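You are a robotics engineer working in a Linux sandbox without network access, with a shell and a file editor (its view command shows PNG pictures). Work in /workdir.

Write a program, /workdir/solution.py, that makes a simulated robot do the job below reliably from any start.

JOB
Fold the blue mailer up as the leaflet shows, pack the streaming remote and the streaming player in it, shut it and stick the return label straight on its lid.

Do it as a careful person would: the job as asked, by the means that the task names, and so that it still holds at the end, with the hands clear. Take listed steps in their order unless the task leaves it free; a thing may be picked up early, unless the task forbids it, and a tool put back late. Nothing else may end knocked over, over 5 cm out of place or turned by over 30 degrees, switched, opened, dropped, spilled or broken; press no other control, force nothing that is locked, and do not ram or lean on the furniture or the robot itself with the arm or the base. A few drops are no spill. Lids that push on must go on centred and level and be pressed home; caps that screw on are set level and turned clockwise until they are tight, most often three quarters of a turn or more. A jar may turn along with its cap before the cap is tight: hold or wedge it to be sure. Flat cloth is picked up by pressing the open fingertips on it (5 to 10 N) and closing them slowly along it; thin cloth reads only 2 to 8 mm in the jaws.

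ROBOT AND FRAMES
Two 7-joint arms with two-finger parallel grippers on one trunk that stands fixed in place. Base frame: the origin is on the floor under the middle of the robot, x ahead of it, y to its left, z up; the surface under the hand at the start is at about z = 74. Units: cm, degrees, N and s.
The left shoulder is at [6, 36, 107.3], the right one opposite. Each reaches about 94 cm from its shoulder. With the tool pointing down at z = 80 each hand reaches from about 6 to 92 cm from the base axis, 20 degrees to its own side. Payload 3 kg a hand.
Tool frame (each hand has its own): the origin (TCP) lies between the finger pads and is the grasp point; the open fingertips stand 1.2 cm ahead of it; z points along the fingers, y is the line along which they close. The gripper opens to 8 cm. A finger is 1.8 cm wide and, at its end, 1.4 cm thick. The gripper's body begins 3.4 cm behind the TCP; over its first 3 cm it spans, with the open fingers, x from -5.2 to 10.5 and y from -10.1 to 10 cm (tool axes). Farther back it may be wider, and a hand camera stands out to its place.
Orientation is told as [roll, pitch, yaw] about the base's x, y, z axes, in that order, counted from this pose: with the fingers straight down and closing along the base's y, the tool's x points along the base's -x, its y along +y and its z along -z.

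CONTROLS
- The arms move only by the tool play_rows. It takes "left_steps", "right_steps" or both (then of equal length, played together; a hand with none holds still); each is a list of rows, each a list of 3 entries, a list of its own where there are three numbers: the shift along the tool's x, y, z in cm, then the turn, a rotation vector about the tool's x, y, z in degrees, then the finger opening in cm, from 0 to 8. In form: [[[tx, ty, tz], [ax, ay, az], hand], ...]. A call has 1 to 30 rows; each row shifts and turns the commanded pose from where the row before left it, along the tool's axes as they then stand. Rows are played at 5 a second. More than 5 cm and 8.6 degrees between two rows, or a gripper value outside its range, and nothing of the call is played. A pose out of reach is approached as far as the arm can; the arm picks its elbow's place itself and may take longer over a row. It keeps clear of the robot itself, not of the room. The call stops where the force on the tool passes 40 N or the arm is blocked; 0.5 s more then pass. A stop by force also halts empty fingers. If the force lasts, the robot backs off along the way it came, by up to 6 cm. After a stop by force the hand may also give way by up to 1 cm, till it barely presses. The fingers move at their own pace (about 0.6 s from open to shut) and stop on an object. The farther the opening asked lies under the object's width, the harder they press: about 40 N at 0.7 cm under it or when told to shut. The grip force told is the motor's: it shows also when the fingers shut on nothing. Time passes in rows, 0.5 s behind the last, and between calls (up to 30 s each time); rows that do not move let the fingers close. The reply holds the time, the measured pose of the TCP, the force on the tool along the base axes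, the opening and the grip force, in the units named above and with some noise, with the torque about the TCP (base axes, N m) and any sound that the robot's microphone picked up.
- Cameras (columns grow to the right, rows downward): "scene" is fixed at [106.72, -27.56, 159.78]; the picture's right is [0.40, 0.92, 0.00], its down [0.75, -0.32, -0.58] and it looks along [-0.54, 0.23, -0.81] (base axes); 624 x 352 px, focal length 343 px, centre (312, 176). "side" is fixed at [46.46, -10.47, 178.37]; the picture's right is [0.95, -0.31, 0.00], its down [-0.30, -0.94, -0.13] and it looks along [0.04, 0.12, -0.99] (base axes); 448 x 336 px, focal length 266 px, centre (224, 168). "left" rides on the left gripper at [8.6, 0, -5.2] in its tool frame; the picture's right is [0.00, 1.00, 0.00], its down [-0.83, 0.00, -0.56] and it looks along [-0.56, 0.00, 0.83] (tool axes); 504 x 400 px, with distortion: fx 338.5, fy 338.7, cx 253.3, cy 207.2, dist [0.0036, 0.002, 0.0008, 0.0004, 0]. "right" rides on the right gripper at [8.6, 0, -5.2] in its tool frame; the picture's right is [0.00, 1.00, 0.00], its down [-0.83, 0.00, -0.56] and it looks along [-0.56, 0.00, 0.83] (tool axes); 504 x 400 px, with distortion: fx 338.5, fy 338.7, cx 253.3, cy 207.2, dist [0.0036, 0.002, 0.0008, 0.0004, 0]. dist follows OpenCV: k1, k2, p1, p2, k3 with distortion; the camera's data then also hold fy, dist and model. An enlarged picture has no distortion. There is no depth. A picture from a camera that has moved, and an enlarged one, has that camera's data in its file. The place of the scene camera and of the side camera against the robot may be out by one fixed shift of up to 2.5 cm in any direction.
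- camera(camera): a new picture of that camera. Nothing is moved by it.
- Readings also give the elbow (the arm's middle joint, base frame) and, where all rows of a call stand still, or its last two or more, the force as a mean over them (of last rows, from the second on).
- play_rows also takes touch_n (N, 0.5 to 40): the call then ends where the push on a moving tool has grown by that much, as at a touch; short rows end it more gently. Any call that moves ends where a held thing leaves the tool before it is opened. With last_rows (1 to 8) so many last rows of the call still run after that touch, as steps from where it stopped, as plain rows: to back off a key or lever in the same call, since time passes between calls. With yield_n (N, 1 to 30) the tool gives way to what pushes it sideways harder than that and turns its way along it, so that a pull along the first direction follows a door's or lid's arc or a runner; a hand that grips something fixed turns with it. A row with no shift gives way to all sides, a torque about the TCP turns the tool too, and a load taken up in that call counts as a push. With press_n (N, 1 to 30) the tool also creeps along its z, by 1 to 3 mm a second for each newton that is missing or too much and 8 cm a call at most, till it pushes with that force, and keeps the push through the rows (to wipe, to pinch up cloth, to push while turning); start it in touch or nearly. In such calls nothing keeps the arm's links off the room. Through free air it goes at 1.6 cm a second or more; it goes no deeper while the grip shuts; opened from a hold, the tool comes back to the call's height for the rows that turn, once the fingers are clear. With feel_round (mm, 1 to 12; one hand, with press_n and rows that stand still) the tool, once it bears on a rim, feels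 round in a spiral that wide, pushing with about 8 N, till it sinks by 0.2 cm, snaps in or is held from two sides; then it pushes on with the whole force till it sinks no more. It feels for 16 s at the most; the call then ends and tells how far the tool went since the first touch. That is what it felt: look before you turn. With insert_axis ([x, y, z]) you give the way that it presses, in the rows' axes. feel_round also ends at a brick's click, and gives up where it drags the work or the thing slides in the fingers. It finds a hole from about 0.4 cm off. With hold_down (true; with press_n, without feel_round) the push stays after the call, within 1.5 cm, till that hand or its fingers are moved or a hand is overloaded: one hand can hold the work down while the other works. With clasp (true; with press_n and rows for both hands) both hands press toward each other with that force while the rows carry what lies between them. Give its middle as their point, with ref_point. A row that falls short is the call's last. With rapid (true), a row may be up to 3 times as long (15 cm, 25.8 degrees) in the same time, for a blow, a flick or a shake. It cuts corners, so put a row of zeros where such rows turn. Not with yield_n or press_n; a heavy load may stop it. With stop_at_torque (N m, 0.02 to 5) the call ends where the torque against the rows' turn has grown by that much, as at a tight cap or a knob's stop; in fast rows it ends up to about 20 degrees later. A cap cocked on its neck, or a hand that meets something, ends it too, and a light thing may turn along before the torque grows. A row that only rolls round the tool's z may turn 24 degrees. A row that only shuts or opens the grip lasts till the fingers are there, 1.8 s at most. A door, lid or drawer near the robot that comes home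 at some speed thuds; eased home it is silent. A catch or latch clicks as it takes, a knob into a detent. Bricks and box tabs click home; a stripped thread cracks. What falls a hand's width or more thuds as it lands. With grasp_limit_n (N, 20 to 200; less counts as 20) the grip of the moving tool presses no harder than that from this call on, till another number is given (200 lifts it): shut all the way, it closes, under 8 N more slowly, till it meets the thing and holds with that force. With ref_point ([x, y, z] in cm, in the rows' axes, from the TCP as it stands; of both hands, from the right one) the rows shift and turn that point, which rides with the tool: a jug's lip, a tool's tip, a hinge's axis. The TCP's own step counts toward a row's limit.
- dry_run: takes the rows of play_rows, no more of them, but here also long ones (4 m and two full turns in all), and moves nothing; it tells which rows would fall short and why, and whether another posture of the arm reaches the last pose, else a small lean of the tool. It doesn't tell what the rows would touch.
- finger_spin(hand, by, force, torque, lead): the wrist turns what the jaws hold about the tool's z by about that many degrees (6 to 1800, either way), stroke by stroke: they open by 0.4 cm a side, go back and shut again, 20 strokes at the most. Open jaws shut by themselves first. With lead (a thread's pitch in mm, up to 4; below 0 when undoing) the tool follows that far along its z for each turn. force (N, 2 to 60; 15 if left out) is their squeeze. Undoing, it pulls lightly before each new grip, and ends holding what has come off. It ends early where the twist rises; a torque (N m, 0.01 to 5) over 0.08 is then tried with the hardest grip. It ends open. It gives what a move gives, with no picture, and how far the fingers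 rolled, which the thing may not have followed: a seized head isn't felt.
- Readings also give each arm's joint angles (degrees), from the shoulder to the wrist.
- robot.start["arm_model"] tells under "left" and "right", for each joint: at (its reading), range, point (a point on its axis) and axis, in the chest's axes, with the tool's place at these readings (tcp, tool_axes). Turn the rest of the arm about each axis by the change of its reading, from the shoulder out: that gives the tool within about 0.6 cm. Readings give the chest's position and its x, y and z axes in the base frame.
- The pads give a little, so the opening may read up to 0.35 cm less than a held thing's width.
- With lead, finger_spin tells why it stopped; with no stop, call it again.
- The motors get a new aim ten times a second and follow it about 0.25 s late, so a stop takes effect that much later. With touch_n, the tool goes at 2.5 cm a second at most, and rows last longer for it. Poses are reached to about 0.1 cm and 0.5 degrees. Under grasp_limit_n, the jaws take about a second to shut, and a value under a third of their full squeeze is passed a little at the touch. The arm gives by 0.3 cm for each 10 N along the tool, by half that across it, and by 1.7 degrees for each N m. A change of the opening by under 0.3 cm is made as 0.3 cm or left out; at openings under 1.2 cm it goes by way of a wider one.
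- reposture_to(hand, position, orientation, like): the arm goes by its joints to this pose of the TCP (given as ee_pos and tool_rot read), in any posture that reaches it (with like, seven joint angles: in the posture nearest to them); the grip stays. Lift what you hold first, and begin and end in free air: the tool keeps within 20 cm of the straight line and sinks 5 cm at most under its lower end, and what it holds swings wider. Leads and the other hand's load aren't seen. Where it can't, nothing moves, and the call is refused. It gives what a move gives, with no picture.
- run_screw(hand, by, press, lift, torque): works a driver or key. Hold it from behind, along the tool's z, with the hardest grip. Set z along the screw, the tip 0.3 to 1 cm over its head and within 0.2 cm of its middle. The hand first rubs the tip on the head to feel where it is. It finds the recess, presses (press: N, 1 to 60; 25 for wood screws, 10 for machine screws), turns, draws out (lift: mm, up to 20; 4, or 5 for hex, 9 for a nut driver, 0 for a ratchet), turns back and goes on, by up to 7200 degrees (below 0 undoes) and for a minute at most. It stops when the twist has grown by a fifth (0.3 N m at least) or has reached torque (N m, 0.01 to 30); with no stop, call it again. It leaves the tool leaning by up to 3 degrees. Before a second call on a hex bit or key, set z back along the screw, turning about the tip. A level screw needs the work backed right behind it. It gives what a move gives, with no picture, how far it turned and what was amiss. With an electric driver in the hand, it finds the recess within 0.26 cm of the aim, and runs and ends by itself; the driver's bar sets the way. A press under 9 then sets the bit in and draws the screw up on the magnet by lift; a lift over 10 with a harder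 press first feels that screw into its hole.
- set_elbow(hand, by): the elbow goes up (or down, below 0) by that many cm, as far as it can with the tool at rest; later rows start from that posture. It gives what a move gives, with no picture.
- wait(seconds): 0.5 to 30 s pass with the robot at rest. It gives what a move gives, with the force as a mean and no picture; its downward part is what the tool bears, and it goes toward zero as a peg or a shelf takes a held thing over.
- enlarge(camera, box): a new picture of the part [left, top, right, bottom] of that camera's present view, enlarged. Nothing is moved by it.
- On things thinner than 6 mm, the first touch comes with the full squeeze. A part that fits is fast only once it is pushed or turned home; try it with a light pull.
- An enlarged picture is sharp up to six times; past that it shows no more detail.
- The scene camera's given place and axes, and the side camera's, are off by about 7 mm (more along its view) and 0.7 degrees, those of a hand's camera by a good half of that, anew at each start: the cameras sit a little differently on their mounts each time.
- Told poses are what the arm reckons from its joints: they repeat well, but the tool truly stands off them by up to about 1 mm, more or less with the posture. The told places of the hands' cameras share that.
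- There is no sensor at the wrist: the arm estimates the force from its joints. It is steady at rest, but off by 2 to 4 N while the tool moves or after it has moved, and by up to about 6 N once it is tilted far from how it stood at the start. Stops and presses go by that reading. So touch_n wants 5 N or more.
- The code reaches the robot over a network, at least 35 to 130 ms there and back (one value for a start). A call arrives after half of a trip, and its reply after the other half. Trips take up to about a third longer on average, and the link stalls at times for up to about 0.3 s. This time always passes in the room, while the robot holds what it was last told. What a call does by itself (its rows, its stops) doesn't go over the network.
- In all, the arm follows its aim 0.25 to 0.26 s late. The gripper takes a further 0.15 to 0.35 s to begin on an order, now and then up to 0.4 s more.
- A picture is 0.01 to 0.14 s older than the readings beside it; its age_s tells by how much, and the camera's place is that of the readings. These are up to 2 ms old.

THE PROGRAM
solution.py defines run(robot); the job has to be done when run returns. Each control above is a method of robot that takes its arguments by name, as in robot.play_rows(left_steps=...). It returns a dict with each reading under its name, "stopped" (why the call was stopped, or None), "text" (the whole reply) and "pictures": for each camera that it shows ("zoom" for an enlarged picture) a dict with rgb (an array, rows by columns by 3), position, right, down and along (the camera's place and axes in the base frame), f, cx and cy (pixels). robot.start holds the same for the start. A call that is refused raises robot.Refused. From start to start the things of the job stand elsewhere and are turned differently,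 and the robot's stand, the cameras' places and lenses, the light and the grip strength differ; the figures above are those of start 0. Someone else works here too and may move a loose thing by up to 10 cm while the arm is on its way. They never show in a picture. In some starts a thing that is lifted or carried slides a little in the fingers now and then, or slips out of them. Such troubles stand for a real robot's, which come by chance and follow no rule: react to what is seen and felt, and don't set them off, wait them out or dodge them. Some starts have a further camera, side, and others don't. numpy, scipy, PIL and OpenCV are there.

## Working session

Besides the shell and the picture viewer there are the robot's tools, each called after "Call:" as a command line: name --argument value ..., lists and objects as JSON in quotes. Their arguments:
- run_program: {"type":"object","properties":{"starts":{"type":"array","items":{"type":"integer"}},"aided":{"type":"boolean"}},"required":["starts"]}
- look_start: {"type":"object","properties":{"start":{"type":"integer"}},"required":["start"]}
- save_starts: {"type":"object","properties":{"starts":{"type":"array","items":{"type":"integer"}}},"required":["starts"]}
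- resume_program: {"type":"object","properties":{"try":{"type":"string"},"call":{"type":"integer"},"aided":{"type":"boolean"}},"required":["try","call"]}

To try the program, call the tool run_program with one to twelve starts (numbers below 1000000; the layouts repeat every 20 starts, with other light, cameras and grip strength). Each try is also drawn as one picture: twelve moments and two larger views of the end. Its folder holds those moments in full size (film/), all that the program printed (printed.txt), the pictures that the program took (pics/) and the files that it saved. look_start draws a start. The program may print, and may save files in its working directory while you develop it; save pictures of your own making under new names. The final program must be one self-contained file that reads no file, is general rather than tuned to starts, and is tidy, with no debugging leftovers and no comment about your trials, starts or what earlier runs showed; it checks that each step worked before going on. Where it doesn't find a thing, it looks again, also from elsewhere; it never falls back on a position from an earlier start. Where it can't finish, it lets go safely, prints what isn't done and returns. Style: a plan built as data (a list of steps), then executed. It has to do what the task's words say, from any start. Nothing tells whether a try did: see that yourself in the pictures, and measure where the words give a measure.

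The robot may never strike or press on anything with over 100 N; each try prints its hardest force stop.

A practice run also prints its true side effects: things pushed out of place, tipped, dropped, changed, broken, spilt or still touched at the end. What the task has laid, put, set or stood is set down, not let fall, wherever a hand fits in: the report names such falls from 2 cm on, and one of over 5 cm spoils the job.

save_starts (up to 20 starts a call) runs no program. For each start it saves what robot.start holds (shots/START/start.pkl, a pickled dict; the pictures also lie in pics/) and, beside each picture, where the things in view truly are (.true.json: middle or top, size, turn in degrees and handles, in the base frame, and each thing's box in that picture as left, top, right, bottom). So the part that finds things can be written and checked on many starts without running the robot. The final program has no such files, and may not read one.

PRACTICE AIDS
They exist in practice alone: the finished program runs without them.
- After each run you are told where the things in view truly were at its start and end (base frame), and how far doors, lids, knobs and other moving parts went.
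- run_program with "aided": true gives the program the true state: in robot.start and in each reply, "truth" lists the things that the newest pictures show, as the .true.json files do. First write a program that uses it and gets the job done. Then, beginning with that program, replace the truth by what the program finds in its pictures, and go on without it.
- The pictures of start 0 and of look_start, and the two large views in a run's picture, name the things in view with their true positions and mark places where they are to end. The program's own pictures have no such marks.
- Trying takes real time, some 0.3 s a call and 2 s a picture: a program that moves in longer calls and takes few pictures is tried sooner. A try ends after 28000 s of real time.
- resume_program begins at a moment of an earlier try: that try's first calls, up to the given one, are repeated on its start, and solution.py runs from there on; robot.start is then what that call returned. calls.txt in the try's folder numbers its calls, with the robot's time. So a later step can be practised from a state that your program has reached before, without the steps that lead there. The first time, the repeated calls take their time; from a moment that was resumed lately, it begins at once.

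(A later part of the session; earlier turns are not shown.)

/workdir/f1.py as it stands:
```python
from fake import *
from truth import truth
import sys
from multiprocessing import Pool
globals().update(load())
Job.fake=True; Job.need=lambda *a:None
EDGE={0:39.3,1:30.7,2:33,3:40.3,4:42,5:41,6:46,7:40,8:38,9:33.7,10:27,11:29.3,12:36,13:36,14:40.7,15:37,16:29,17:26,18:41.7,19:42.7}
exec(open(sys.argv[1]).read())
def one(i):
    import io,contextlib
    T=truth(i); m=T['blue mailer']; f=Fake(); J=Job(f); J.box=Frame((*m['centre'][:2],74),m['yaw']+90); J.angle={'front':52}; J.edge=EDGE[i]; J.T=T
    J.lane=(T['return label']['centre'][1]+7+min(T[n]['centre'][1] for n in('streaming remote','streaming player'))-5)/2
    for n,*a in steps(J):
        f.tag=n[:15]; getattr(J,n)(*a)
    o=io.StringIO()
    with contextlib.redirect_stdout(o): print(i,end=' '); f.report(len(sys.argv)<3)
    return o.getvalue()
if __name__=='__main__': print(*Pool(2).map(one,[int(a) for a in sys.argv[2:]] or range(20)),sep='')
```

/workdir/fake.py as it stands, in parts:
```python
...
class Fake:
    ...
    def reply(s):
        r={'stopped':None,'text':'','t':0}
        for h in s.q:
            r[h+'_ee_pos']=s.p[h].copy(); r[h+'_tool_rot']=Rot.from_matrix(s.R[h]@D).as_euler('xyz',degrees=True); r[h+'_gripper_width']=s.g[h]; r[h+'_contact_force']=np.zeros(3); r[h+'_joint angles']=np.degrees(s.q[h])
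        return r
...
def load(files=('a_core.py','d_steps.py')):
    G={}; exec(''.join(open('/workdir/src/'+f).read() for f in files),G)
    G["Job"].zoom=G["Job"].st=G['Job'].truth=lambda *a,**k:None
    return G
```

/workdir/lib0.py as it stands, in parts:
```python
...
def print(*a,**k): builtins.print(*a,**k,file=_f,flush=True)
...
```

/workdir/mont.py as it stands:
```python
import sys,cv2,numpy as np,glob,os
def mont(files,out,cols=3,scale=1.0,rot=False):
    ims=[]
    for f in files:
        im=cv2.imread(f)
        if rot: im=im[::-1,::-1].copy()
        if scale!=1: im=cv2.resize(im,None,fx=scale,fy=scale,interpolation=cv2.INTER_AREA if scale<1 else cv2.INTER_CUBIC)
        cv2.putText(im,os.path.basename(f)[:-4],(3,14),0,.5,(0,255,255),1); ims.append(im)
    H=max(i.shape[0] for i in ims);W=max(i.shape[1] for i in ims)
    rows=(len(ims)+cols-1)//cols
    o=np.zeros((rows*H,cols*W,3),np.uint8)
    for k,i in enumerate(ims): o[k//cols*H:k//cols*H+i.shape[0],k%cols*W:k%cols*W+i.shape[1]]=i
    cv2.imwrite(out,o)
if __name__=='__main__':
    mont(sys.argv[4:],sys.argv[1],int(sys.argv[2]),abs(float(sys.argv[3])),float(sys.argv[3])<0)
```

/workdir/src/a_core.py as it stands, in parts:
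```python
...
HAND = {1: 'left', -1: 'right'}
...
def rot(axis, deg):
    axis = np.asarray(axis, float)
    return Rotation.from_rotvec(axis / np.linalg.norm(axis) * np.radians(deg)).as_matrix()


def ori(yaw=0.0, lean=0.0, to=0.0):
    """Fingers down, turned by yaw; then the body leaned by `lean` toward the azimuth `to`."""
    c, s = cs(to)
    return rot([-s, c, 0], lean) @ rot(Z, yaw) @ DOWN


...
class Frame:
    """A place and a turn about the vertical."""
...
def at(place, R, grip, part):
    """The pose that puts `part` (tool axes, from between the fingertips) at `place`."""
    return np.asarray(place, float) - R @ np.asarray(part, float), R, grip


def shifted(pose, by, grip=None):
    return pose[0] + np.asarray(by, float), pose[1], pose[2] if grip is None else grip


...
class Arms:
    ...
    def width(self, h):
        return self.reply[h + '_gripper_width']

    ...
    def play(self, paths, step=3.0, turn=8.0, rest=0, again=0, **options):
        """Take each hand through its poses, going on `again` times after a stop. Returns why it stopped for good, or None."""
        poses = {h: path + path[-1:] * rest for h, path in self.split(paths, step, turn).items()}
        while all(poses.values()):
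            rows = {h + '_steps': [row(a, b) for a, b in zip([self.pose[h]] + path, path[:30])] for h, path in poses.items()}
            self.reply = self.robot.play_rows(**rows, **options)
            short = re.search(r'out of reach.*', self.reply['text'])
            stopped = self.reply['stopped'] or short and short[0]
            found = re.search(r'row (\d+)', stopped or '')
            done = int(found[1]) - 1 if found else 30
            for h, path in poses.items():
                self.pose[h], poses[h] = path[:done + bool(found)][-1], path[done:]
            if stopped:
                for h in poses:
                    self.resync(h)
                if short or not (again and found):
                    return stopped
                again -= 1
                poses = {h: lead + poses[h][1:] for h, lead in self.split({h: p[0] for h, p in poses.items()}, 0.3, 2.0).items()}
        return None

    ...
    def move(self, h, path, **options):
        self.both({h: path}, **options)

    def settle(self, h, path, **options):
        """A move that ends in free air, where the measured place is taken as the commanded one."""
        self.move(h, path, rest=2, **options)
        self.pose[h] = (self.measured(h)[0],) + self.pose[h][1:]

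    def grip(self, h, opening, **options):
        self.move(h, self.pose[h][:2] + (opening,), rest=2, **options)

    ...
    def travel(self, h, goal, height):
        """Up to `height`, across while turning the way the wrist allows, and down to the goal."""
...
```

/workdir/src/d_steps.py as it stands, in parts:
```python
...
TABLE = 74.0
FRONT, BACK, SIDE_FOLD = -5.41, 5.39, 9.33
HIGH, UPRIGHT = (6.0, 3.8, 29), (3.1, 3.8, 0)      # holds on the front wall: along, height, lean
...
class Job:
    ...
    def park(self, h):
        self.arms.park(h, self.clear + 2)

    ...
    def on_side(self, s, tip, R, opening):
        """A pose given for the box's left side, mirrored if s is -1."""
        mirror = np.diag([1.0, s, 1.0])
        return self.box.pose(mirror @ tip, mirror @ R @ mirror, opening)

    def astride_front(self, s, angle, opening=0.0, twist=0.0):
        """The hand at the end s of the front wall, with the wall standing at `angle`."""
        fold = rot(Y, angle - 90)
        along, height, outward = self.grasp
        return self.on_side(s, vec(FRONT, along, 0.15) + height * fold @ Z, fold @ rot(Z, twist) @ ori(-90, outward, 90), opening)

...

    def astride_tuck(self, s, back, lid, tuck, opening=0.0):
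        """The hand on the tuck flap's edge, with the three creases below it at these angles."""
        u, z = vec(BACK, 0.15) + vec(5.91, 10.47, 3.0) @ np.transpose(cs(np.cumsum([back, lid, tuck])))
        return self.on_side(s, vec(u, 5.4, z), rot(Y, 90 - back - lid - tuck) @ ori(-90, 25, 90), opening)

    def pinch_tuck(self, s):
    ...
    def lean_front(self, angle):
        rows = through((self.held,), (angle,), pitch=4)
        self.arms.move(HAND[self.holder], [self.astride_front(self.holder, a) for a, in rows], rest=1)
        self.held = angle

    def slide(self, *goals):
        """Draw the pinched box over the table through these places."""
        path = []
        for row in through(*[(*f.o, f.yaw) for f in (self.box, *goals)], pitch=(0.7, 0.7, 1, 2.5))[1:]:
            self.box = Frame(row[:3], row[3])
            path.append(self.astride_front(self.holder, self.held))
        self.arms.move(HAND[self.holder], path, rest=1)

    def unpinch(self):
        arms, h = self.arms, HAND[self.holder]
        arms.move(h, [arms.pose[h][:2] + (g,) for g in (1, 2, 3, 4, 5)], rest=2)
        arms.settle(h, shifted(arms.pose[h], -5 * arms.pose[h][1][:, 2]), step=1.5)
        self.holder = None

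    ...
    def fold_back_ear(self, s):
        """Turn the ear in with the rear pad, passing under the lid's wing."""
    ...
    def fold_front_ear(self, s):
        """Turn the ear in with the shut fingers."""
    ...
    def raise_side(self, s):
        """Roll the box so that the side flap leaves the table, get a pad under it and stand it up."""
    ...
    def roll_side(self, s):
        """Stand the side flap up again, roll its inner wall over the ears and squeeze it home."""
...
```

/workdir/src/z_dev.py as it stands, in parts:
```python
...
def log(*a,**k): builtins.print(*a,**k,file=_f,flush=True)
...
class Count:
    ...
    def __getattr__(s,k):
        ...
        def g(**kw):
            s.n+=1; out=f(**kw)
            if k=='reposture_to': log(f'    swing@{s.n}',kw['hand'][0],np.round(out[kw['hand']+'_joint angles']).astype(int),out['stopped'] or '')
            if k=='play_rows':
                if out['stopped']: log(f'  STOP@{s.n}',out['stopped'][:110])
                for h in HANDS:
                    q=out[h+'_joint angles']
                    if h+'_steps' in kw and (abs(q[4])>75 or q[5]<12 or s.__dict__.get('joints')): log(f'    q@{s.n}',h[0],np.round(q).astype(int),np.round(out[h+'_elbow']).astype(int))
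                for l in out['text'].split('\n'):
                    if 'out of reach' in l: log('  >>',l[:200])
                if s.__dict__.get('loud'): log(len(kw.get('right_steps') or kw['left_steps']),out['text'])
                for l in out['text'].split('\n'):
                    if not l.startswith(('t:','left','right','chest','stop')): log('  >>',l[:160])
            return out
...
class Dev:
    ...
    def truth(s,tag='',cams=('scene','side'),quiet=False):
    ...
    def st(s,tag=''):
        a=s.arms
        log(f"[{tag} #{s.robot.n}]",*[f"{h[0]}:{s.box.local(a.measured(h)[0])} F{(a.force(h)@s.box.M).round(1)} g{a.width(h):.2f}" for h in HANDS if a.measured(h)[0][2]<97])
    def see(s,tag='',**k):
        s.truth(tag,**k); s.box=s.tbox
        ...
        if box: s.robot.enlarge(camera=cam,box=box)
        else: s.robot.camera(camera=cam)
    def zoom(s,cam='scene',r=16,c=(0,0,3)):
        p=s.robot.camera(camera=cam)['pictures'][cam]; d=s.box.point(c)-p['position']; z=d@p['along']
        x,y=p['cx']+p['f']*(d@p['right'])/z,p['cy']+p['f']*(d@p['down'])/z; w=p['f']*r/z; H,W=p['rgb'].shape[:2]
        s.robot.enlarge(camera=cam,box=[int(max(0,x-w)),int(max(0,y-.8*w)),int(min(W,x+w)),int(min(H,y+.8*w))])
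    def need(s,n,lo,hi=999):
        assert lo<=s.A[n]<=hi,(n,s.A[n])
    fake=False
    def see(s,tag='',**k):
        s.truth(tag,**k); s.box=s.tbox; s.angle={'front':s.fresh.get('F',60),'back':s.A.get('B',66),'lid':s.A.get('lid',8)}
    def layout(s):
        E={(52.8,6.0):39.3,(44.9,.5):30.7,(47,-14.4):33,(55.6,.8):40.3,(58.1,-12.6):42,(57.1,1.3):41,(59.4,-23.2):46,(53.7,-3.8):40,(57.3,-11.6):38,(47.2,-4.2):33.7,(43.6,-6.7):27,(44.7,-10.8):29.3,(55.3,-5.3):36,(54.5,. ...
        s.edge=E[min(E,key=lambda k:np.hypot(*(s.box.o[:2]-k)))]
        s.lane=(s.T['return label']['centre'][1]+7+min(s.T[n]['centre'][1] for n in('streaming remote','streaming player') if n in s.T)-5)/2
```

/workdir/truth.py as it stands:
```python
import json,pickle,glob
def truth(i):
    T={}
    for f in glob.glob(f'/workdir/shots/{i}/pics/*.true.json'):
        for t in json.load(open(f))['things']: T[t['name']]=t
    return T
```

```bash
cd /workdir && ./lg 170
```

```text
/workdir/runs/055_start12
  <start #2> B=73 F=94 LFE=-40 RFE=-40 | box [55.   -6.84] 0.6 z 74.2 tilt 0
    swing@4 r [-10 -24  -1 144   0  61 -11] 
    swing@8 l [-11 -24   0 144   0  61 -11] 
  <free #11> RFE=-40 | box [54.97 -6.84] 1.0 z 74.2 tilt 0
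    q@12 r [  53   16  -24  144  108   24 -169] [ 18 -26 136]
    q@13 r [  53   25  -23  138  116   27 -172] [ 21 -22 133]
    q@14 r [  53   25  -23  138  116   27 -172] [ 21 -22 133]
    q@15 r [  53   24  -23  139  115   27 -172] [ 21 -22 133]
    q@16 r [  53   24  -23  139  115   27 -172] [ 20 -22 133]
[shut #16] r:[-6.49 -5.99  3.83] F[ 1.   2.5 -3.3] g0.29
  <pinched #18> B=72 F=70 LFE=-38 RFE=-40 lid=8 | box [54.72 -6.78] 1.0 z 74.4 tilt 3
    q@19 r [  51   23  -24  141  114   28 -174] [ 21 -23 134]
  <slid #21> B=72 F=70 LFE=-38 RFE=-40 lid=8 | box [54.7 -9.9] 0.0 z 74.4 tilt 3
[at #23] l:[ 3.55 13.06  0.93] F[ 1.2 -1.   2.3] g8.01 r:[-6.26 -6.07  3.85] F[ 0.4  2.3 -1.6] g0.29
[170 #25] l:[4.25 4.31 3.04] F[-2.5  0.   1.4] g1.96 r:[-6.07 -6.14  3.92] F[ 5.   0.4 -1.5] g0.42
  < #27> B=72 F=71 LBE=130 LFE=-34 RFE=-40 lid=8 | box [ 55.74 -10.98] -7.6 z 74.6 tilt 2
  < #35> B=68 F=73 LBE=71 LFE=143 LO=2 RFE=-40 | box [ 54.8  -10.14] -0.6 z 74.5 tilt 2
    q@37 r [  49   23  -24  140  100   30 -159] [ 21 -24 134]
    q@38 r [  45   22  -24  142  102   38 -163] [ 22 -25 134]
[rolled #38] l:[-6.27 12.58  8.27] F[ 0.9 -0.   0.4] g0.00 r:[-6.09 -6.48  4.42] F[ 1.4  3.5 -3.8] g0.29
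  <rolled #40> F=78 LBE=71 LFE=74 RFE=-40 RO=2 | box [ 54.55 -10.11] -0.3 z 75.5 tilt 6
    q@42 l [ 54  30 -32 127  87  48 -46] [ 22  21 131]
    q@43 l [ 54  34 -28 124  90  46 -46] [ 23  19 130]
[under #43] l:[-0.33 15.8   4.75] F[ 2.4 -2.5  2.2] g8.01 r:[-6.09 -6.43  4.42] F[ 1.1  2.5 -3.2] g0.29
    q@44 r [  48   23  -23  140  100   30 -159] [ 21 -24 134]
[level #44] l:[-0.32 15.8   4.73] F[ 2.1 -2.4  1.5] g8.01 r:[-6.03 -5.97  4.01] F[ 0.9  2.6 -1.7] g0.29
  <level #46> F=80 LBE=71 LFE=74 LI=6 LO=14 LT=7 RFE=-40 | box [ 54.63 -10.01] -0.3 z 74.6 tilt 2
  < #49> F=79 LBE=100 LFE=110 LI=9 LO=94 LT=13 RFE=-40 lid=8 | box [ 54.6  -10.14] -0.6 z 74.5 tilt 2
    q@51 r [  48   23  -24  139   88   33 -147] [ 22 -24 133]
    swing@53 l [-11 -24  -1 144   0  61 -11] 
    q@55 r [  53   28  -20  131   89   30 -137] [ 21 -20 132]
    q@56 r [  53   28  -20  131   89   30 -137] [ 21 -20 132]
    q@57 r [  53   19  -23  136   81   30 -132] [ 19 -24 135]
    swing@59 r [-10 -25  -1 144   0  60 -11] 
  <free #62> RFE=-40 | box [55.9 -1. ] 0.0 z 74.1 tilt 0
    q@63 l [  46   19   -8  136  112   17 -164] [ 19  24 134]
    q@64 l [  47   28   -9  129  118   18 -169] [ 22  21 131]
    q@65 l [  47   28   -8  129  118   18 -169] [ 22  21 131]
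    q@66 l [  47   28   -8  129  118   18 -169] [ 22  21 131]
    q@67 l [  47   28   -8  129  117   18 -168] [ 22  21 132]
[shut #67] l:[-6.55  6.    3.88] F[ 0.2 -2.7  0.5] g0.29
  <pinched #69> B=68 F=70 LBE=71 LFE=74 LO=41 RFE=-38 lid=8 | box [55.66 -1.14] -0.4 z 74.5 tilt 3
[at #71] l:[-6.34  6.13  3.8 ] F[-0.2 -1.1  0.6] g0.29 r:[  3.48 -13.02   0.82] F[ 1.2 -0.9 -1. ] g7.99
  STOP@73 stopped in row 9 (right hand): the held thing left the tool; the commanded pose is now the measured one
    q@73 r [ 40  34 -10 119  75  24 -37] [ 26 -21 129]
```

```bash
cd /workdir && python3 - <<'E'
s=open('src/a_core.py').read()
s=s.replace("""                if short or not (again and found):
                    return stopped
                again -= 1
""","""                again -= 0.1 if 'held thing' in stopped else 1
                if short or not found or again <= -1:
                    return stopped
""")
open('src/a_core.py','w').write(s)
s=open('src/z_dev.py').read()
s=s.replace("s.fresh.get('F',60)","s.fresh.get('F',s.F0)").replace("    fake=False\n","    fake=False; F0=88\n")
s=s.replace("(abs(q[4])>75 or q[5]<12 or s.__dict__.get('joints'))","(abs(q[4])>135 or abs(q[6])>175 or s.__dict__.get('joints'))")
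open('src/z_dev.py','w').write(s)
E
./mk; python3 -c "
import pickle
s=pickle.load(open('shots/0/start.pkl','rb'))
for h in ('left','right'): print([(j['at'],j['range']) for j in s['arm_model'][h]['joints']] if 'joints' in s['arm_model'][h] else s['arm_model'][h])"
```

```text
{'at': [-1.93, -14.77, 2.42, 145.77, 0.82, 49.02, -0.06], 'range': [[-164.0, 164.0], [-99.0, 99.0], [-164.0, 164.0], [6.0, 174.0], [-164.0, 164.0], [-33.0, 179.0], [-209.0, 119.0]], 'point': [[6.0, 36.0, 0.0], [6.0, 36.0, 0.0], [-2.05, 35.73, 30.56], [5.92, 35.65, 32.66], [40.31, 35.6, 13.68], [40.31, 35.6, 13.68], [49.11, 35.62, 2.98]], 'axis': [[0.0, 0.0, -1.0], [-0.0336, 0.9994, 0.0], [0.2548, 0.0086, -0.9669], [0.0073, 0.9999, 0.0108], [-0.7546, -0.0016, 0.6562], [-0.0021, 1.0, 0.0], [0.0005, 0.0, 1.0]], 'slides': [False, False, False, False, False, False, False], 'tcp': [49.1, 35.62, -7.02], 'tool_axes': [[-1.0, -0.0011, 0.0005], [-0.0011, 1.0, 0.0], [-0.0005, 0.0, -1.0]]}
{'at': [21.09, -6.22, 5.41, 130.37, 0.7, 55.84, 26.03], 'range': [[-164.0, 164.0], [-99.0, 99.0], [-164.0, 164.0], [6.0, 174.0], [-164.0, 164.0], [-33.0, 179.0], [-209.0, 119.0]], 'point': [[6.0, -36.0, 0.0], [6.0, -36.0, 0.0], [2.8, -37.23, 31.41], [10.14, -33.57, 32.3], [42.8, -17.48, 17.56], [42.8, -17.48, 17.56], [50.7, -13.61, 6.86]], 'axis': [[0.0, 0.0, 1.0], [-0.3598, 0.933, 0.0], [-0.1012, -0.039, 0.9941], [-0.4457, 0.8951, -0.0102], [0.7432, 0.3636, -0.5617], [-0.4396, 0.8982, -0.0001], [-0.0001, -0.0002, -1.0]], 'slides': [False, False, False, False, False, False, False], 'tcp': [50.7, -13.62, -3.14], 'tool_axes': [[-1.0, -0.0007, 0.0001], [-0.0007, 1.0, -0.0002], [-0.0001, -0.0002, -1.0]]}
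```

Call:
resume_program --try "053_start12" --call 142 --aided true

```text
start 12: the program crashed; ended at 434 s after 95 calls; force stops 1, the hardest at 45 N; side effects: rp box front is still touched; rp box right back ear is still touched; rp box right side is still touched; picture: runs/056_start12/film.png
truly, at the start (base frame, cm): blue mailer middle [55.3, -5.3, 74.1], turned -87.0 degrees; streaming remote middle [47.3, 25.4, 74.8], turned -68.0 degrees; blue mailer inside top [55.7, -5.3, 74.3], turned -87.0 degrees; streaming player middle [65.1, 24.0, 74.8], turned -109.0 degrees; return label middle [59.4, -44.0, 81.5], turned -78.0 degrees; blue mailer right inner wall middle [56.2, -24.1, 74.1], turned to 0.0 degrees (shut 90.0, open 0.0); blue mailer right wall top middle [56.1, -20.9, 74.1], turned to 0.0 degrees (shut 90.0, open 0.0); blue mailer right outer wall middle [55.9, -17.6, 74.1], turned to -0.0 degrees (shut 90.0, open 0.0); blue mailer right front ear middle [47.7, -17.1, 74.1], turned to -0.0 degrees (shut 90.0, open 0.0); blue mailer right back ear middle [64.1, -16.3, 74.1], turned to 0.0 degrees (shut 90.0, open 0.0); label feeder middle [63.4, -43.1, 77.7], turned -78.0 degrees; blue mailer front wall middle [47.0, -5.8, 74.1], turned to 0.0 degrees (shut 90.0, open 0.0); blue mailer right lid wing middle [72.4, -14.8, 74.1], turned to 0.0 degrees (shut 90.0, open 0.0); blue mailer left inner wall middle [54.3, 13.5, 74.1], turned to 0.0 degrees (shut 90.0, open 0.0); blue mailer back wall middle [63.6, -4.9, 74.1], turned to -0.0 degrees (shut 90.0, open 0.0); blue mailer left wall top middle [54.5, 10.2, 74.1], turned to 0.0 degrees (shut 90.0, open 0.0)
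truly, at the end (base frame, cm): blue mailer middle [55.7, -2.3, 81.3], turned -93.0 degrees; streaming remote middle [47.3, 25.4, 74.8], turned -68.0 degrees; blue mailer inside top [56.1, -2.1, 81.5], turned -93.0 degrees; streaming player middle [65.1, 24.0, 74.8], turned -109.0 degrees; return label middle [59.4, -44.0, 81.5], turned -78.0 degrees; blue mailer right outer wall middle [55.9, -9.3, 84.6], turned to -130.5 degrees (shut 90.0, open 0.0); blue mailer left front ear middle [52.7, 6.0, 76.8], turned to 87.9 degrees (shut 90.0, open 0.0); blue mailer right wall top middle [56.5, -9.5, 81.4], turned to 23.2 degrees (shut 90.0, open 0.0); blue mailer front wall middle [49.9, -0.9, 82.4], turned to 92.4 degrees (shut 90.0, open 0.0); blue mailer right inner wall middle [57.2, -11.2, 78.7], turned to 9.4 degrees (shut 90.0, open 0.0); blue mailer left outer wall middle [55.8, 7.7, 75.3], turned to 45.0 degrees (shut 90.0, open 0.0); blue mailer right back ear middle [60.9, -8.4, 92.0], turned to -0.7 degrees (shut 90.0, open 0.0); blue mailer left wall top middle [55.4, 11.0, 75.5], turned to 0.8 degrees (shut 90.0, open 0.0); blue mailer left back ear middle [59.5, 7.4, 78.5], turned to 82.9 degrees (shut 90.0, open 0.0); blue mailer right front ear middle [47.2, -8.2, 88.1], turned to -83.1 degrees (shut 90.0, open 0.0); blue mailer left inner wall middle [55.0, 14.1, 75.7], turned to 0.9 degrees (shut 90.0, open 0.0)
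truly, parts that move: blue mailer right inner wall turns from 90 (shut) to 0 (open) degrees: 0 at the start, -3.2 to 28.6 on the way, 9.4 at the end; blue mailer right wall top turns from 90 (shut) to 0 (open) degrees: 0 at the start, -4.8 to 29.8 on the way, 23.2 at the end; blue mailer right outer wall turns from 90 (shut) to 0 (open) degrees: -0 at the start, -130.6 to 2.4 on the way, -130.5 at the end; blue mailer right front ear turns from 90 (shut) to 0 (open) degrees: -0 at the start, -140 to -0 on the way, -83.1 at the end; blue mailer right back ear turns from 90 (shut) to 0 (open) degrees: 0 at the start, -1.3 to 0 on the way, -0.7 at the end; blue mailer front wall turns from 90 (shut) to 0 (open) degrees: 0 at the start, 0 to 94.3 on the way, 92.4 at the end; blue mailer right lid wing turns from 90 (shut) to 0 (open) degrees: 0 at the start, 0 to 0 on the way, 0 at the end; blue mailer left inner wall turns from 90 (shut) to 0 (open) degrees: 0 at the start, 0 to 7.5 on the way, 0.9 at the end
Traceback (most recent call last):
  File "solution.py", line 581, in run
    J.pinch_front(1); J.see('pinched'); J.fold_back_ear(-1); J.fold_front_ear(-1); J.lean_front(80); J.raise_side(-1); J.lean_front(90); J.park('right'); J.unpinch(); J.park('left'); J.see('free')
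                                                                                                     ~~~~~~~~~~~~^^^^
  File "solution.py", line 470, in raise_side
    arms.move(h, [pose(*r) for r in through(*knots, pitch=(3, 1, 5, 1))]); self.truth()
    ~~~~~~~~~^^^^^^^^^^^^^^^^^^^^^^^^^^^^^^^^^^^^^^^^^^^^^^^^^^^^^^^^^^^^
  File "solution.py", line 142, in move
    self.both({h: path}, **options)
    ~~~~~~~~~^^^^^^^^^^^^^^^^^^^^^^
  File "solution.py", line 139, in both
    raise Trouble(stopped)
<run_path>.Trouble: stopped in row 28 (right hand): the force on the tool passed its limit at 45 N (the readings are from after the stop); the commanded pose is now the measured one
```

```bash
cd /workdir && ./lg 170
```

```text
/workdir/runs/056_start12
  <start #2> B=73 F=94 LFE=-40 RFE=-40 | box [55.   -6.84] 0.6 z 74.2 tilt 0
    swing@4 r [-11 -24  -1 144   0  61 -11] 
    swing@8 l [-11 -24  -1 144   0  61 -11] 
  <free #11> RFE=-40 | box [54.97 -6.84] 1.0 z 74.2 tilt 0
[shut #16] r:[-5.6  -6.03  3.99] F[ 0.8  2.6 -1.6] g0.29
  <pinched #18> B=72 F=86 LFE=-40 RFE=-40 lid=8 | box [54.9  -6.78] 1.2 z 74.2 tilt 0
  <slid #21> B=72 F=86 LFE=-40 RFE=-40 lid=8 | box [54.92 -9.86] 0.4 z 74.2 tilt 0
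[at #23] l:[ 3.46 13.05  0.86] F[ 2.1 -0.9  0.8] g8.01 r:[-5.57 -6.07  3.95] F[ 0.8  1.2 -1.1] g0.29
[170 #25] l:[4.38 4.35 3.04] F[ 0.8 -0.9  2.1] g1.72 r:[-5.56 -6.08  3.95] F[ 1.3  1.  -1.6] g0.29
  < #27> B=64 F=86 LBE=162 LFE=-40 RFE=-40 lid=8 | box [55.  -9.9] 0.0 z 74.2 tilt 0
  < #35> B=64 F=86 LBE=85 LFE=148 RFE=-40 | box [54.9  -9.86] 0.6 z 74.2 tilt 0
[rolled #38] l:[-4.53 12.52  8.16] F[ 1.6 -0.6  1.6] g0.00 r:[-5.9  -6.43  4.47] F[1.8 4.7 1.6] g0.29
  <rolled #40> F=80 LBE=85 LFE=76 RFE=-40 RO=2 | box [ 55. -10.] 0.0 z 75.3 tilt 5
[under #43] l:[-0.38 15.82  4.71] F[ 2.2 -1.6  0.1] g7.99 r:[-5.95 -6.45  4.42] F[1.7 2.8 1.1] g0.29
[level #44] l:[-0.37 15.85  4.71] F[ 1.9 -0.7 -0.4] g8.01 r:[-5.98 -6.02  3.99] F[0.4 0.2 0.4] g0.29
  <level #46> F=80 LBE=85 LFE=76 LI=6 LO=13 LT=7 RFE=-39 | box [54.98 -9.87] 0.3 z 74.2 tilt 0
  < #49> B=64 F=80 LBE=97 LFE=109 LI=8 LO=93 LT=11 RFE=-39 | box [54.98 -9.98] -0.2 z 74.2 tilt 0
    swing@53 l [-11 -24  -1 144   0  61 -11] 
    swing@59 r [-10 -24  -1 144   0  60 -11] 
  <free #62> RFE=-39 | box [55.9 -0.8] 0.0 z 74.1 tilt 0
[shut #67] l:[-5.64  6.07  4.01] F[ 0.5 -0.3  3.2] g0.46
  <pinched #69> B=65 F=83 LBE=84 LFE=66 LO=23 RFE=-39 lid=7 | box [56.58 -3.26] 2.4 z 77.8 tilt 23
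[at #71] l:[-5.85  8.84  4.17] F[ 0.8 -0.1  8.9] g0.37 r:[  3.58 -13.27   0.69] F[-0.6 -4.7  2. ] g8.01
[170 #73] l:[-4.65  9.81  4.62] F[23.5 11.7 13.5] g1.98 r:[ 4.69 -4.95  3.48] F[-15.  -19.3   8.1] g1.91
  < #75> B=65 F=93 LBE=84 LFE=88 LO=42 RFE=-140 RI=10 RO=-58 RT=26 | box [60.62  5.72] 51.0 z 79.1 tilt 30
  < #83> B=66 F=93 LBE=83 LFE=88 LO=37 RFE=-94 RI=11 RO=-113 RT=29 | box [57.84  1.52] 20.5 z 79.2 tilt 33
[rolled #86] l:[-5.91  6.45  4.18] F[ 3.7 -3.3  0.5] g0.44 r:[ -4.42 -12.48   8.33] F[-4.   1.8 -1.7] g0.00
  <rolled #88> B=66 F=93 LBE=83 LFE=88 LO=42 RFE=-83 RI=8 RO=-79 RT=25 | box [56.6 -2.3] 7.4 z 81.2 tilt 42
[under #91] l:[-5.99  6.45  4.18] F[ 0.3 -1.5  0.8] g0.29 r:[ -0.36 -15.77   4.76] F[ 0.8 -0.6 -3.5] g8.01
[level #92] l:[-6.04  6.02  3.92] F[ 0.9 -0.4  0.7] g0.29 r:[ -0.36 -15.78   4.74] F[ 1.  -0.9 -4. ] g7.99
  <level #94> B=68 F=81 LBE=83 LFE=76 LO=42 RI=8 RO=-94 RT=20 | box [55.6 -4.4] -4.7 z 80.1 tilt 37
  STOP@95 stopped in row 28 (right hand): the force on the tool passed its limit at 45 N (the readings are from after th
```

```bash
cd /workdir && python3 - <<'E'
s=open('src/d_steps.py').read()
s=s.replace("""    def astride_tuck(""","""    def hand_over(self):
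        \"\"\"The free hand takes the front wall before the other lets go of it.\"\"\"
        arms, s = self.arms, -self.holder
        h, pose = HAND[s], self.astride_front(s, self.held, 4.0)
        arms.travel(h, shifted(pose, -8 * pose[1][:, 2]), self.clear)
        arms.settle(h, pose, step=1.0)
        arms.move(h, [pose[:2] + (g,) for g in (3, 2, 1.2)])
        arms.grip(h, 0.0); self.st('both'); self.truth('both')
        self.unpinch()
        self.holder = s

    def astride_tuck(""",1)
open('src/d_steps.py','w').write(s)
E
cat > src/y_run.py <<'E'


def run(robot):
    robot=Count(robot)
    J=type('J',(Job,Dev),{})(robot); arms=J.arms
    J.see('start'); J.edge=36; J.clear=TABLE+26; J.holder=-1; J.held=80; J.grasp=HIGH; J.angle['back']=65
    arms.pose['right']=arms.pose['right'][:2]+(0.0,)
    J.slide(Frame((56,-3,74),0)); J.hand_over(); J.see('over')
    J.fold_back_ear(-1); J.fold_front_ear(-1); J.raise_side(-1); J.lean_front(90); J.park('right'); J.unpinch(); J.park('left'); J.see('free')
    J.zoom(); J.pinch_tuck(1); J.see('tuck'); J.zoom()
    J.roll_side(-1); J.park('right'); J.see('rolled'); J.zoom(); J.zoom('side')
E
./mk; sed -n '188,198p' runs/056_start12/calls.txt | cut -c1-150
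cat > s2.py <<'E'
import os
def steps(J):
    J.box=Frame((float(os.environ.get('X',54)),J.lane,74),0); J.angle={'front':90,'back':66,'lid':8}; J.clear=100
    return [('pinch_front',-1),('fold_back_ear',1),('fold_front_ear',1),('lean_front',80),('raise_side',1),('hand_over',),('fold_back_ear',-1),('fold_front_ear',-1),('raise_side',-1),('park','right'),('unpinch',),('pinch_tuck',1),('roll_side',-1)]
E
python3 f1.py s2.py 12
```

```text
188 321.7 s camera
189 328.4 s play_rows
190 328.5 s camera
191 328.6 s camera
192 332.9 s play_rows
193 334.3 s play_rows
194 336.1 s play_rows
195 338.9 s reposture_to
196 340.1 s play_rows
197 343.5 s play_rows
198 346.1 s play_rows
12   pinch_front      gap 44.2 elb/elb      err 0.0 margin  25 r4 own  23 low  4.8 cam
!!fold_back_ear    gap  4.5 w5/bulge     err 0.0 margin  21 r4 own  21 low  2.4 cam
!!fold_front_ear   gap  3.9 hand2/bulge  err 0.0 margin  19 r4 own  20 low  5.9 cam
  lean_front       gap 13.3 w7/bulge     err 0.0 margin  34 r4 own  26 low  4.7 cam
  raise_side       gap  5.2 knob/bulge   err 0.0 margin  26 r4 own  23 low  1.8 hand2
  hand_over        gap  8.5 box/box      err 0.0 margin  27 r4 own  22 low  4.7 cam
  park             gap 20.5 box/hand2    err 0.0 margin  30 r4 own  24 low 14.7 hand2
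  unpinch          gap 32.4 w5/hand2     err 0.0 margin  41 l6 own  25 low  4.7 cam
  pinch_tuck       gap 31.7 box/hand2    err 0.0 margin  34 l4 own  23 low 12.6 cam
!!roll_side        gap  2.9 box/bulge    err 0.0 margin  27 l6 own  25 low  3.4 hand2
```

Call:
resume_program --try "056_start12" --call 192 --aided true

```text
start 12: the program ran to its end; ended at 495 s after 97 calls; force stops 0; side effects: rp box flap is still touched; picture: runs/057_start12/film.png
truly, at the start (base frame, cm): blue mailer middle [55.3, -5.3, 74.1], turned -87.0 degrees; streaming remote middle [47.3, 25.4, 74.8], turned -68.0 degrees; blue mailer inside top [55.7, -5.3, 74.3], turned -87.0 degrees; streaming player middle [65.1, 24.0, 74.8], turned -109.0 degrees; return label middle [59.4, -44.0, 81.5], turned -78.0 degrees; blue mailer right inner wall middle [56.2, -24.1, 74.1], turned to 0.0 degrees (shut 90.0, open 0.0); blue mailer right wall top middle [56.1, -20.9, 74.1], turned to 0.0 degrees (shut 90.0, open 0.0); blue mailer right outer wall middle [55.9, -17.6, 74.1], turned to -0.0 degrees (shut 90.0, open 0.0); blue mailer right front ear middle [47.7, -17.1, 74.1], turned to -0.0 degrees (shut 90.0, open 0.0); blue mailer right back ear middle [64.1, -16.3, 74.1], turned to 0.0 degrees (shut 90.0, open 0.0); label feeder middle [63.4, -43.1, 77.7], turned -78.0 degrees; blue mailer front wall middle [47.0, -5.8, 74.1], turned to 0.0 degrees (shut 90.0, open 0.0); blue mailer right lid wing middle [72.4, -14.8, 74.1], turned to 0.0 degrees (shut 90.0, open 0.0); blue mailer left inner wall middle [54.3, 13.5, 74.1], turned to 0.0 degrees (shut 90.0, open 0.0); blue mailer back wall middle [63.6, -4.9, 74.1], turned to -0.0 degrees (shut 90.0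, open 0.0); blue mailer left wall top middle [54.5, 10.2, 74.1], turned to 0.0 degrees (shut 90.0, open 0.0)
truly, at the end (base frame, cm): blue mailer middle [56.1, -2.9, 74.2], turned -89.0 degrees; streaming remote middle [47.3, 25.4, 74.8], turned -68.0 degrees; blue mailer inside top [56.5, -2.9, 74.4], turned -89.0 degrees; streaming player middle [65.1, 24.0, 74.8], turned -109.0 degrees; return label middle [59.4, -44.0, 81.5], turned -78.0 degrees; blue mailer tuck flap middle [56.6, -2.9, 92.4], turned to 6.0 degrees (shut 90.0, open 0.0); blue mailer left lid wing middle [59.3, 7.5, 85.2], turned to 0.0 degrees (shut 90.0, open 0.0); blue mailer lid middle [59.4, -2.9, 85.2], turned to 16.7 degrees (shut 90.0, open 0.0); blue mailer left inner wall middle [55.8, 12.8, 81.1], turned to 6.5 degrees (shut 90.0, open 0.0); blue mailer left wall top middle [55.8, 11.1, 78.4], turned to 9.1 degrees (shut 90.0, open 0.0); blue mailer left back ear middle [58.9, 6.2, 77.0], turned to 87.5 degrees (shut 90.0, open 0.0); blue mailer left front ear middle [52.8, 6.2, 77.0], turned to 84.3 degrees (shut 90.0, open 0.0); blue mailer back wall middle [61.3, -2.9, 77.3], turned to 91.8 degrees (shut 90.0, open 0.0); blue mailer left outer wall middle [55.9, 8.6, 76.2], turned to 41.3 degrees (shut 90.0, open 0.0); blue mailer front wall middle [50.6, -3.0, 77.1], turned to 89.0 degrees (shut 90.0, open 0.0); blue mailer right lid wing middle [59.6, -13.2, 85.2], turned to -1.4 degrees (shut 90.0, open 0.0)
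truly, parts that move: blue mailer right inner wall turns from 90 (shut) to 0 (open) degrees: 0 at the start, 0 to 62 on the way, 40.1 at the end; blue mailer right wall top turns from 90 (shut) to 0 (open) degrees: 0 at the start, 0 to 99.4 on the way, 70.6 at the end; blue mailer right outer wall turns from 90 (shut) to 0 (open) degrees: -0 at the start, -0 to 93.3 on the way, 68.3 at the end; blue mailer right front ear turns from 90 (shut) to 0 (open) degrees: -0 at the start, -40.6 to 146 on the way, 87.5 at the end; blue mailer right back ear turns from 90 (shut) to 0 (open) degrees: 0 at the start, -1.3 to 165.6 on the way, 90 at the end; blue mailer front wall turns from 90 (shut) to 0 (open) degrees: 0 at the start, 0 to 94.3 on the way, 89 at the end; blue mailer right lid wing turns from 90 (shut) to 0 (open) degrees: 0 at the start, -5.2 to 0 on the way, -1.4 at the end; blue mailer left inner wall turns from 90 (shut) to 0 (open) degrees: 0 at the start, 0 to 22.3 on the way, 6.5 at the end
```

```bash
cd /workdir && ./lg 170
```

```text
/workdir/runs/057_start12
  <start #2> F=80 LBE=85 LFE=77 LO=46 RFE=-39 | box [54.93 -9.84] 0.4 z 74.2 tilt 0
[both #8] l:[-6.1   5.96  3.91] F[-1.2 -1.2  1.4] g0.29 r:[-6.07 -6.01  3.88] F[2.8 1.5 1.7] g0.29
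  <both #10> F=80 LBE=85 LFE=76 LI=6 LO=45 LT=9 RFE=-36 | box [55.93 -2.96] -0.4 z 74.2 tilt 0
  <over #14> B=63 F=80 LBE=85 LFE=76 LI=6 LO=45 LT=9 RFE=-36 | box [56.02 -2.9 ] 0.2 z 74.2 tilt 0
[at #17] l:[-6.09  5.93  3.92] F[0.5 0.3 0.6] g0.29 r:[  3.61 -13.08   0.7 ] F[ 1.7 -0.3  1.4] g7.96
[170 #19] l:[-6.06  5.9   3.91] F[ 2.  -2.3  2. ] g0.29 r:[ 4.84 -4.34  3.11] F[-0.3  2.1 -1.3] g1.94
  < #21> B=62 F=80 LBE=85 LFE=76 LI=6 LO=42 LT=9 RBE=166 lid=7 | box [56.1  -2.86] 0.6 z 74.2 tilt 0
  < #29> B=62 F=80 LBE=85 LFE=76 LI=6 LO=42 LT=9 RFE=146 | box [56.02 -2.86] 0.4 z 74.2 tilt 0
[rolled #31] l:[-6.02  6.4   4.23] F[ 1.4 -0.8  2.3] g0.29 r:[ -5.35 -12.55   8.28] F[-0.1  0.7 -1.2] g0.00
  <rolled #33> F=80 LBE=84 LFE=76 LI=6 LO=42 LT=9 RBE=86 RFE=75 | box [56.08 -2.79] 0.3 z 75.2 tilt 7
[under #36] l:[-6.07  6.39  4.25] F[ 1.3 -2.4  1.7] g0.29 r:[ -0.26 -15.76   4.75] F[ 0.8  1.  -3.7] g7.96
[level #37] l:[-6.04  5.95  3.98] F[ 1.2 -1.   2.9] g0.29 r:[ -0.25 -15.76   4.73] F[ 1.   1.  -3.8] g7.96
  <level #39> F=80 LBE=84 LFE=76 LI=6 LO=42 LT=9 RBE=86 RFE=75 RI=5 RO=14 RT=6 | box [56.08 -2.87] 0.3 z 74.3 tilt 0
  < #42> F=80 LBE=84 LFE=76 LO=42 LT=9 RBE=97 RFE=108 RI=8 RO=93 RT=11 | box [56.08 -2.75] 0.9 z 74.2 tilt 0
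    swing@46 r [-11 -24   0 144   0  61 -11] 
    swing@51 l [-11 -24   0 144   0  61 -11] 
  <free #54> LI=6 RFE=85 RO=42 | box [56.07 -2.79] 1.0 z 74.1 tilt 0
  <tuck #62> B=63 LBE=84 LFE=85 LI=6 LO=41 LT=9 RBE=86 lid=7 | box [56.01 -2.86] 0.7 z 74.3 tilt 1
[up #66] l:[12.86  5.55 17.99] F[ 1.7 -0.3  2.1] g0.29 r:[ -1.33 -12.14   9.4 ] F[ 0.2 -0.9 -3.1] g5.17
  < #68> B=65 F=89 RBE=90 RFE=90 RI=5 RO=90 RT=6 lid=7 | box [55.81 -2.77] 0.6 z 74.5 tilt 3
[70 #69] l:[12.86  5.58 18.07] F[2.7 0.8 3.3] g0.29 r:[-1.42 -7.93  6.82] F[0.2 0.5 0.3] g5.19
  < #71> B=62 F=89 RBE=96 RFE=90 RI=12 RO=90 RT=54 lid=7 | box [55.81 -2.49] -0.0 z 74.2 tilt 1
[100 #72] l:[ 0.51  5.56 18.81] F[0.6 2.1 5.3] g0.29 r:[-1.43 -7.39  5.12] F[-1.   0.5  1.8] g4.71
  < #74> B=90 F=89 RBE=90 RFE=90 RI=11 RO=90 RT=84 RW=-5 lid=18 tuck=9 | box [55.51 -2.82] 1.1 z 74.2 tilt 0
  STOP@77 stopped in row 11 (right hand): the held thing left the tool; the commanded pose is now the measured one
[135 #78] l:[ 0.39  5.5  18.76] F[ 0.8 -0.3  1.1] g0.29 r:[-1.42 -7.85  3.57] F[2.3 1.3 3.1] g3.45
  < #80> B=90 F=89 LI=6 RFE=90 RI=32 RO=90 RT=99 lid=18 tuck=8 | box [55.6  -2.82] 0.8 z 74.2 tilt 0
[182 #81] l:[ 0.37  5.37 18.73] F[ 0.6 -4.4  0.6] g0.29 r:[-1.51 -8.72  2.93] F[0.4 7.3 8.6] g1.98
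  < #83> B=91 F=89 LI=6 RFE=89 RI=61 RO=89 RT=98 lid=17 tuck=8 | box [55.51 -3.09] 1.1 z 74.2 tilt 0
[squeezed #84] l:[ 0.37  5.37 18.73] F[ 0.8 -3.9  0.9] g0.29 r:[-1.51 -8.75  2.93] F[0.1 6.5 9.1] g1.96
  < #86> B=91 F=89 LI=6 RFE=89 RI=62 RO=89 RT=98 lid=17 tuck=8 | box [55.51 -3.09] 1.1 z 74.2 tilt 0
    swing@90 r [-11 -24  -1 144   0  61 -11] 
  <rolled #93> B=92 F=89 LBE=88 LFE=84 LI=6 LO=41 LT=9 lid=17 tuck=6 | box [56.1  -2.93] 0.6 z 74.2 tilt 1
```

```bash
cd /workdir && ls runs/057_start12/pics | grep zoom.png; python3 mont.py v/a.png 3 1 $(ls runs/057_start12/pics/*zoom.png)
```

```text
292_zoom.png
300_zoom.png
312_zoom.png
331_zoom.png
333_zoom.png
```

View /workdir/v/a.png

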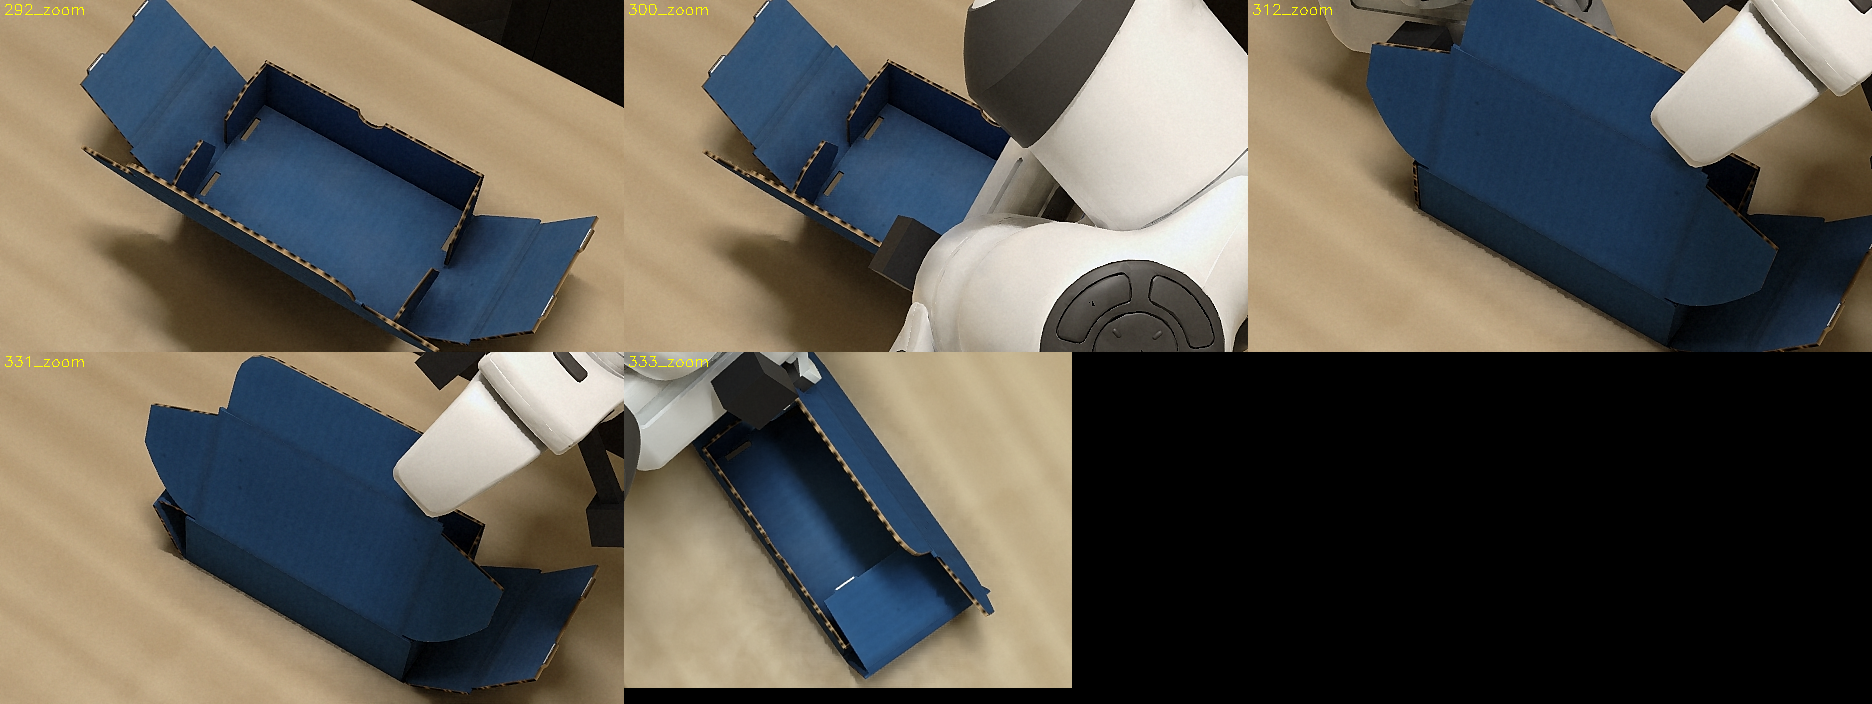

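```bash
cd /workdir && cat > src/y_dbg.py <<'E'


def run(robot):
    robot=Count(robot)
    J=type('J',(Job,Dev),{})(robot); arms=J.arms
    J.see('start'); J.clear=TABLE+26; s=-1; h='right'
    arms.pose['left']=arms.pose['left'][:2]+(0.0,)
    def outer(z,opening,lean): return J.on_side(s,*at((-1.6,SIDE_FOLD+0.15,z),rot(Y,-8)@ori(0,lean,90),opening,(0,opening/2,0)))
    arms.move(h,[outer(3.4,4.0,6),outer(1.9,4.0,0)],step=.4,again=3,rest=2); J.st('low'); J.truth()
    for g in (3.2,2.8,2.4,2.0,1.6,1.2,.6):
        arms.move(h,outer(1.9,g,0),step=.2,again=3,rest=3); J.st(g); log('   grip',arms.reply['right_grasp_force']); J.truth(cams=('scene',))
    for lean in (4,8,12,0):
        w=arms.width(h); p=outer(1.9,w,lean); arms.move(h,p[:2]+(0.3,),turn=2,again=3,rest=3); J.st(f'lean{lean}'); log('   grip',arms.reply['right_grasp_force']); J.truth(cams=('scene',))
    arms.grip(h,4.5,again=3); J.truth()
E
./mk y_dbg.py
```

```text
(no output)
```

Call:
resume_program --try "057_start12" --call 272 --aided true

```text
start 12: the program ran to its end; ended at 505 s after 30 calls; force stops 0; side effects: rp box flap is still touched; rp box right roll is still touched; picture: runs/058_start12/film.png
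truly, at the start (base frame, cm): blue mailer middle [55.3, -5.3, 74.1], turned -87.0 degrees; streaming remote middle [47.3, 25.4, 74.8], turned -68.0 degrees; blue mailer inside top [55.7, -5.3, 74.3], turned -87.0 degrees; streaming player middle [65.1, 24.0, 74.8], turned -109.0 degrees; return label middle [59.4, -44.0, 81.5], turned -78.0 degrees; blue mailer right inner wall middle [56.2, -24.1, 74.1], turned to 0.0 degrees (shut 90.0, open 0.0); blue mailer right wall top middle [56.1, -20.9, 74.1], turned to 0.0 degrees (shut 90.0, open 0.0); blue mailer right outer wall middle [55.9, -17.6, 74.1], turned to -0.0 degrees (shut 90.0, open 0.0); blue mailer right front ear middle [47.7, -17.1, 74.1], turned to -0.0 degrees (shut 90.0, open 0.0); blue mailer right back ear middle [64.1, -16.3, 74.1], turned to 0.0 degrees (shut 90.0, open 0.0); label feeder middle [63.4, -43.1, 77.7], turned -78.0 degrees; blue mailer front wall middle [47.0, -5.8, 74.1], turned to 0.0 degrees (shut 90.0, open 0.0); blue mailer right lid wing middle [72.4, -14.8, 74.1], turned to 0.0 degrees (shut 90.0, open 0.0); blue mailer left inner wall middle [54.3, 13.5, 74.1], turned to 0.0 degrees (shut 90.0, open 0.0); blue mailer back wall middle [63.6, -4.9, 74.1], turned to -0.0 degrees (shut 90.0, open 0.0); blue mailer left wall top middle [54.5, 10.2, 74.1], turned to 0.0 degrees (shut 90.0, open 0.0)
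truly, at the end (base frame, cm): blue mailer middle [55.5, -2.9, 74.2], turned -89.0 degrees; streaming remote middle [47.3, 25.4, 74.8], turned -68.0 degrees; blue mailer inside top [55.9, -2.9, 74.3], turned -89.0 degrees; streaming player middle [65.1, 24.0, 74.8], turned -109.0 degrees; return label middle [59.4, -44.0, 81.5], turned -78.0 degrees; blue mailer right front ear middle [52.5, -12.0, 77.0], turned to 89.4 degrees (shut 90.0, open 0.0); blue mailer right outer wall middle [55.6, -12.3, 77.1], turned to 89.4 degrees (shut 90.0, open 0.0); blue mailer right back ear middle [58.6, -11.9, 76.9], turned to 89.5 degrees (shut 90.0, open 0.0); blue mailer tuck flap middle [56.6, -2.9, 92.4], turned to 8.1 degrees (shut 90.0, open 0.0); blue mailer front wall middle [50.1, -3.0, 77.1], turned to 89.0 degrees (shut 90.0, open 0.0); blue mailer right lid wing middle [59.5, -13.2, 85.2], turned to -3.9 degrees (shut 90.0, open 0.0); blue mailer left lid wing middle [59.1, 7.5, 85.2], turned to 0.0 degrees (shut 90.0, open 0.0); blue mailer lid middle [59.2, -2.9, 85.1], turned to 15.7 degrees (shut 90.0, open 0.0); blue mailer back wall middle [60.8, -2.8, 77.1], turned to 91.3 degrees (shut 90.0, open 0.0); blue mailer left inner wall middle [55.3, 12.9, 81.1], turned to 6.5 degrees (shut 90.0, open 0.0); blue mailer left back ear middle [58.3, 6.2, 77.0], turned to 87.0 degrees (shut 90.0, open 0.0)
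truly, parts that move: blue mailer right inner wall turns from 90 (shut) to 0 (open) degrees: 0 at the start, 0 to 45 on the way, 45 at the end; blue mailer right wall top turns from 90 (shut) to 0 (open) degrees: 0 at the start, 0 to 99.4 on the way, 99.4 at the end; blue mailer right outer wall turns from 90 (shut) to 0 (open) degrees: -0 at the start, -0 to 93.3 on the way, 89.4 at the end; blue mailer right front ear turns from 90 (shut) to 0 (open) degrees: -0 at the start, -39.2 to 146 on the way, 89.4 at the end; blue mailer right back ear turns from 90 (shut) to 0 (open) degrees: 0 at the start, -1.1 to 165.6 on the way, 89.5 at the end; blue mailer front wall turns from 90 (shut) to 0 (open) degrees: 0 at the start, 0 to 89.7 on the way, 89 at the end; blue mailer right lid wing turns from 90 (shut) to 0 (open) degrees: 0 at the start, -5.2 to 0 on the way, -3.9 at the end; blue mailer left inner wall turns from 90 (shut) to 0 (open) degrees: 0 at the start, 0 to 22.3 on the way, 6.5 at the end
```

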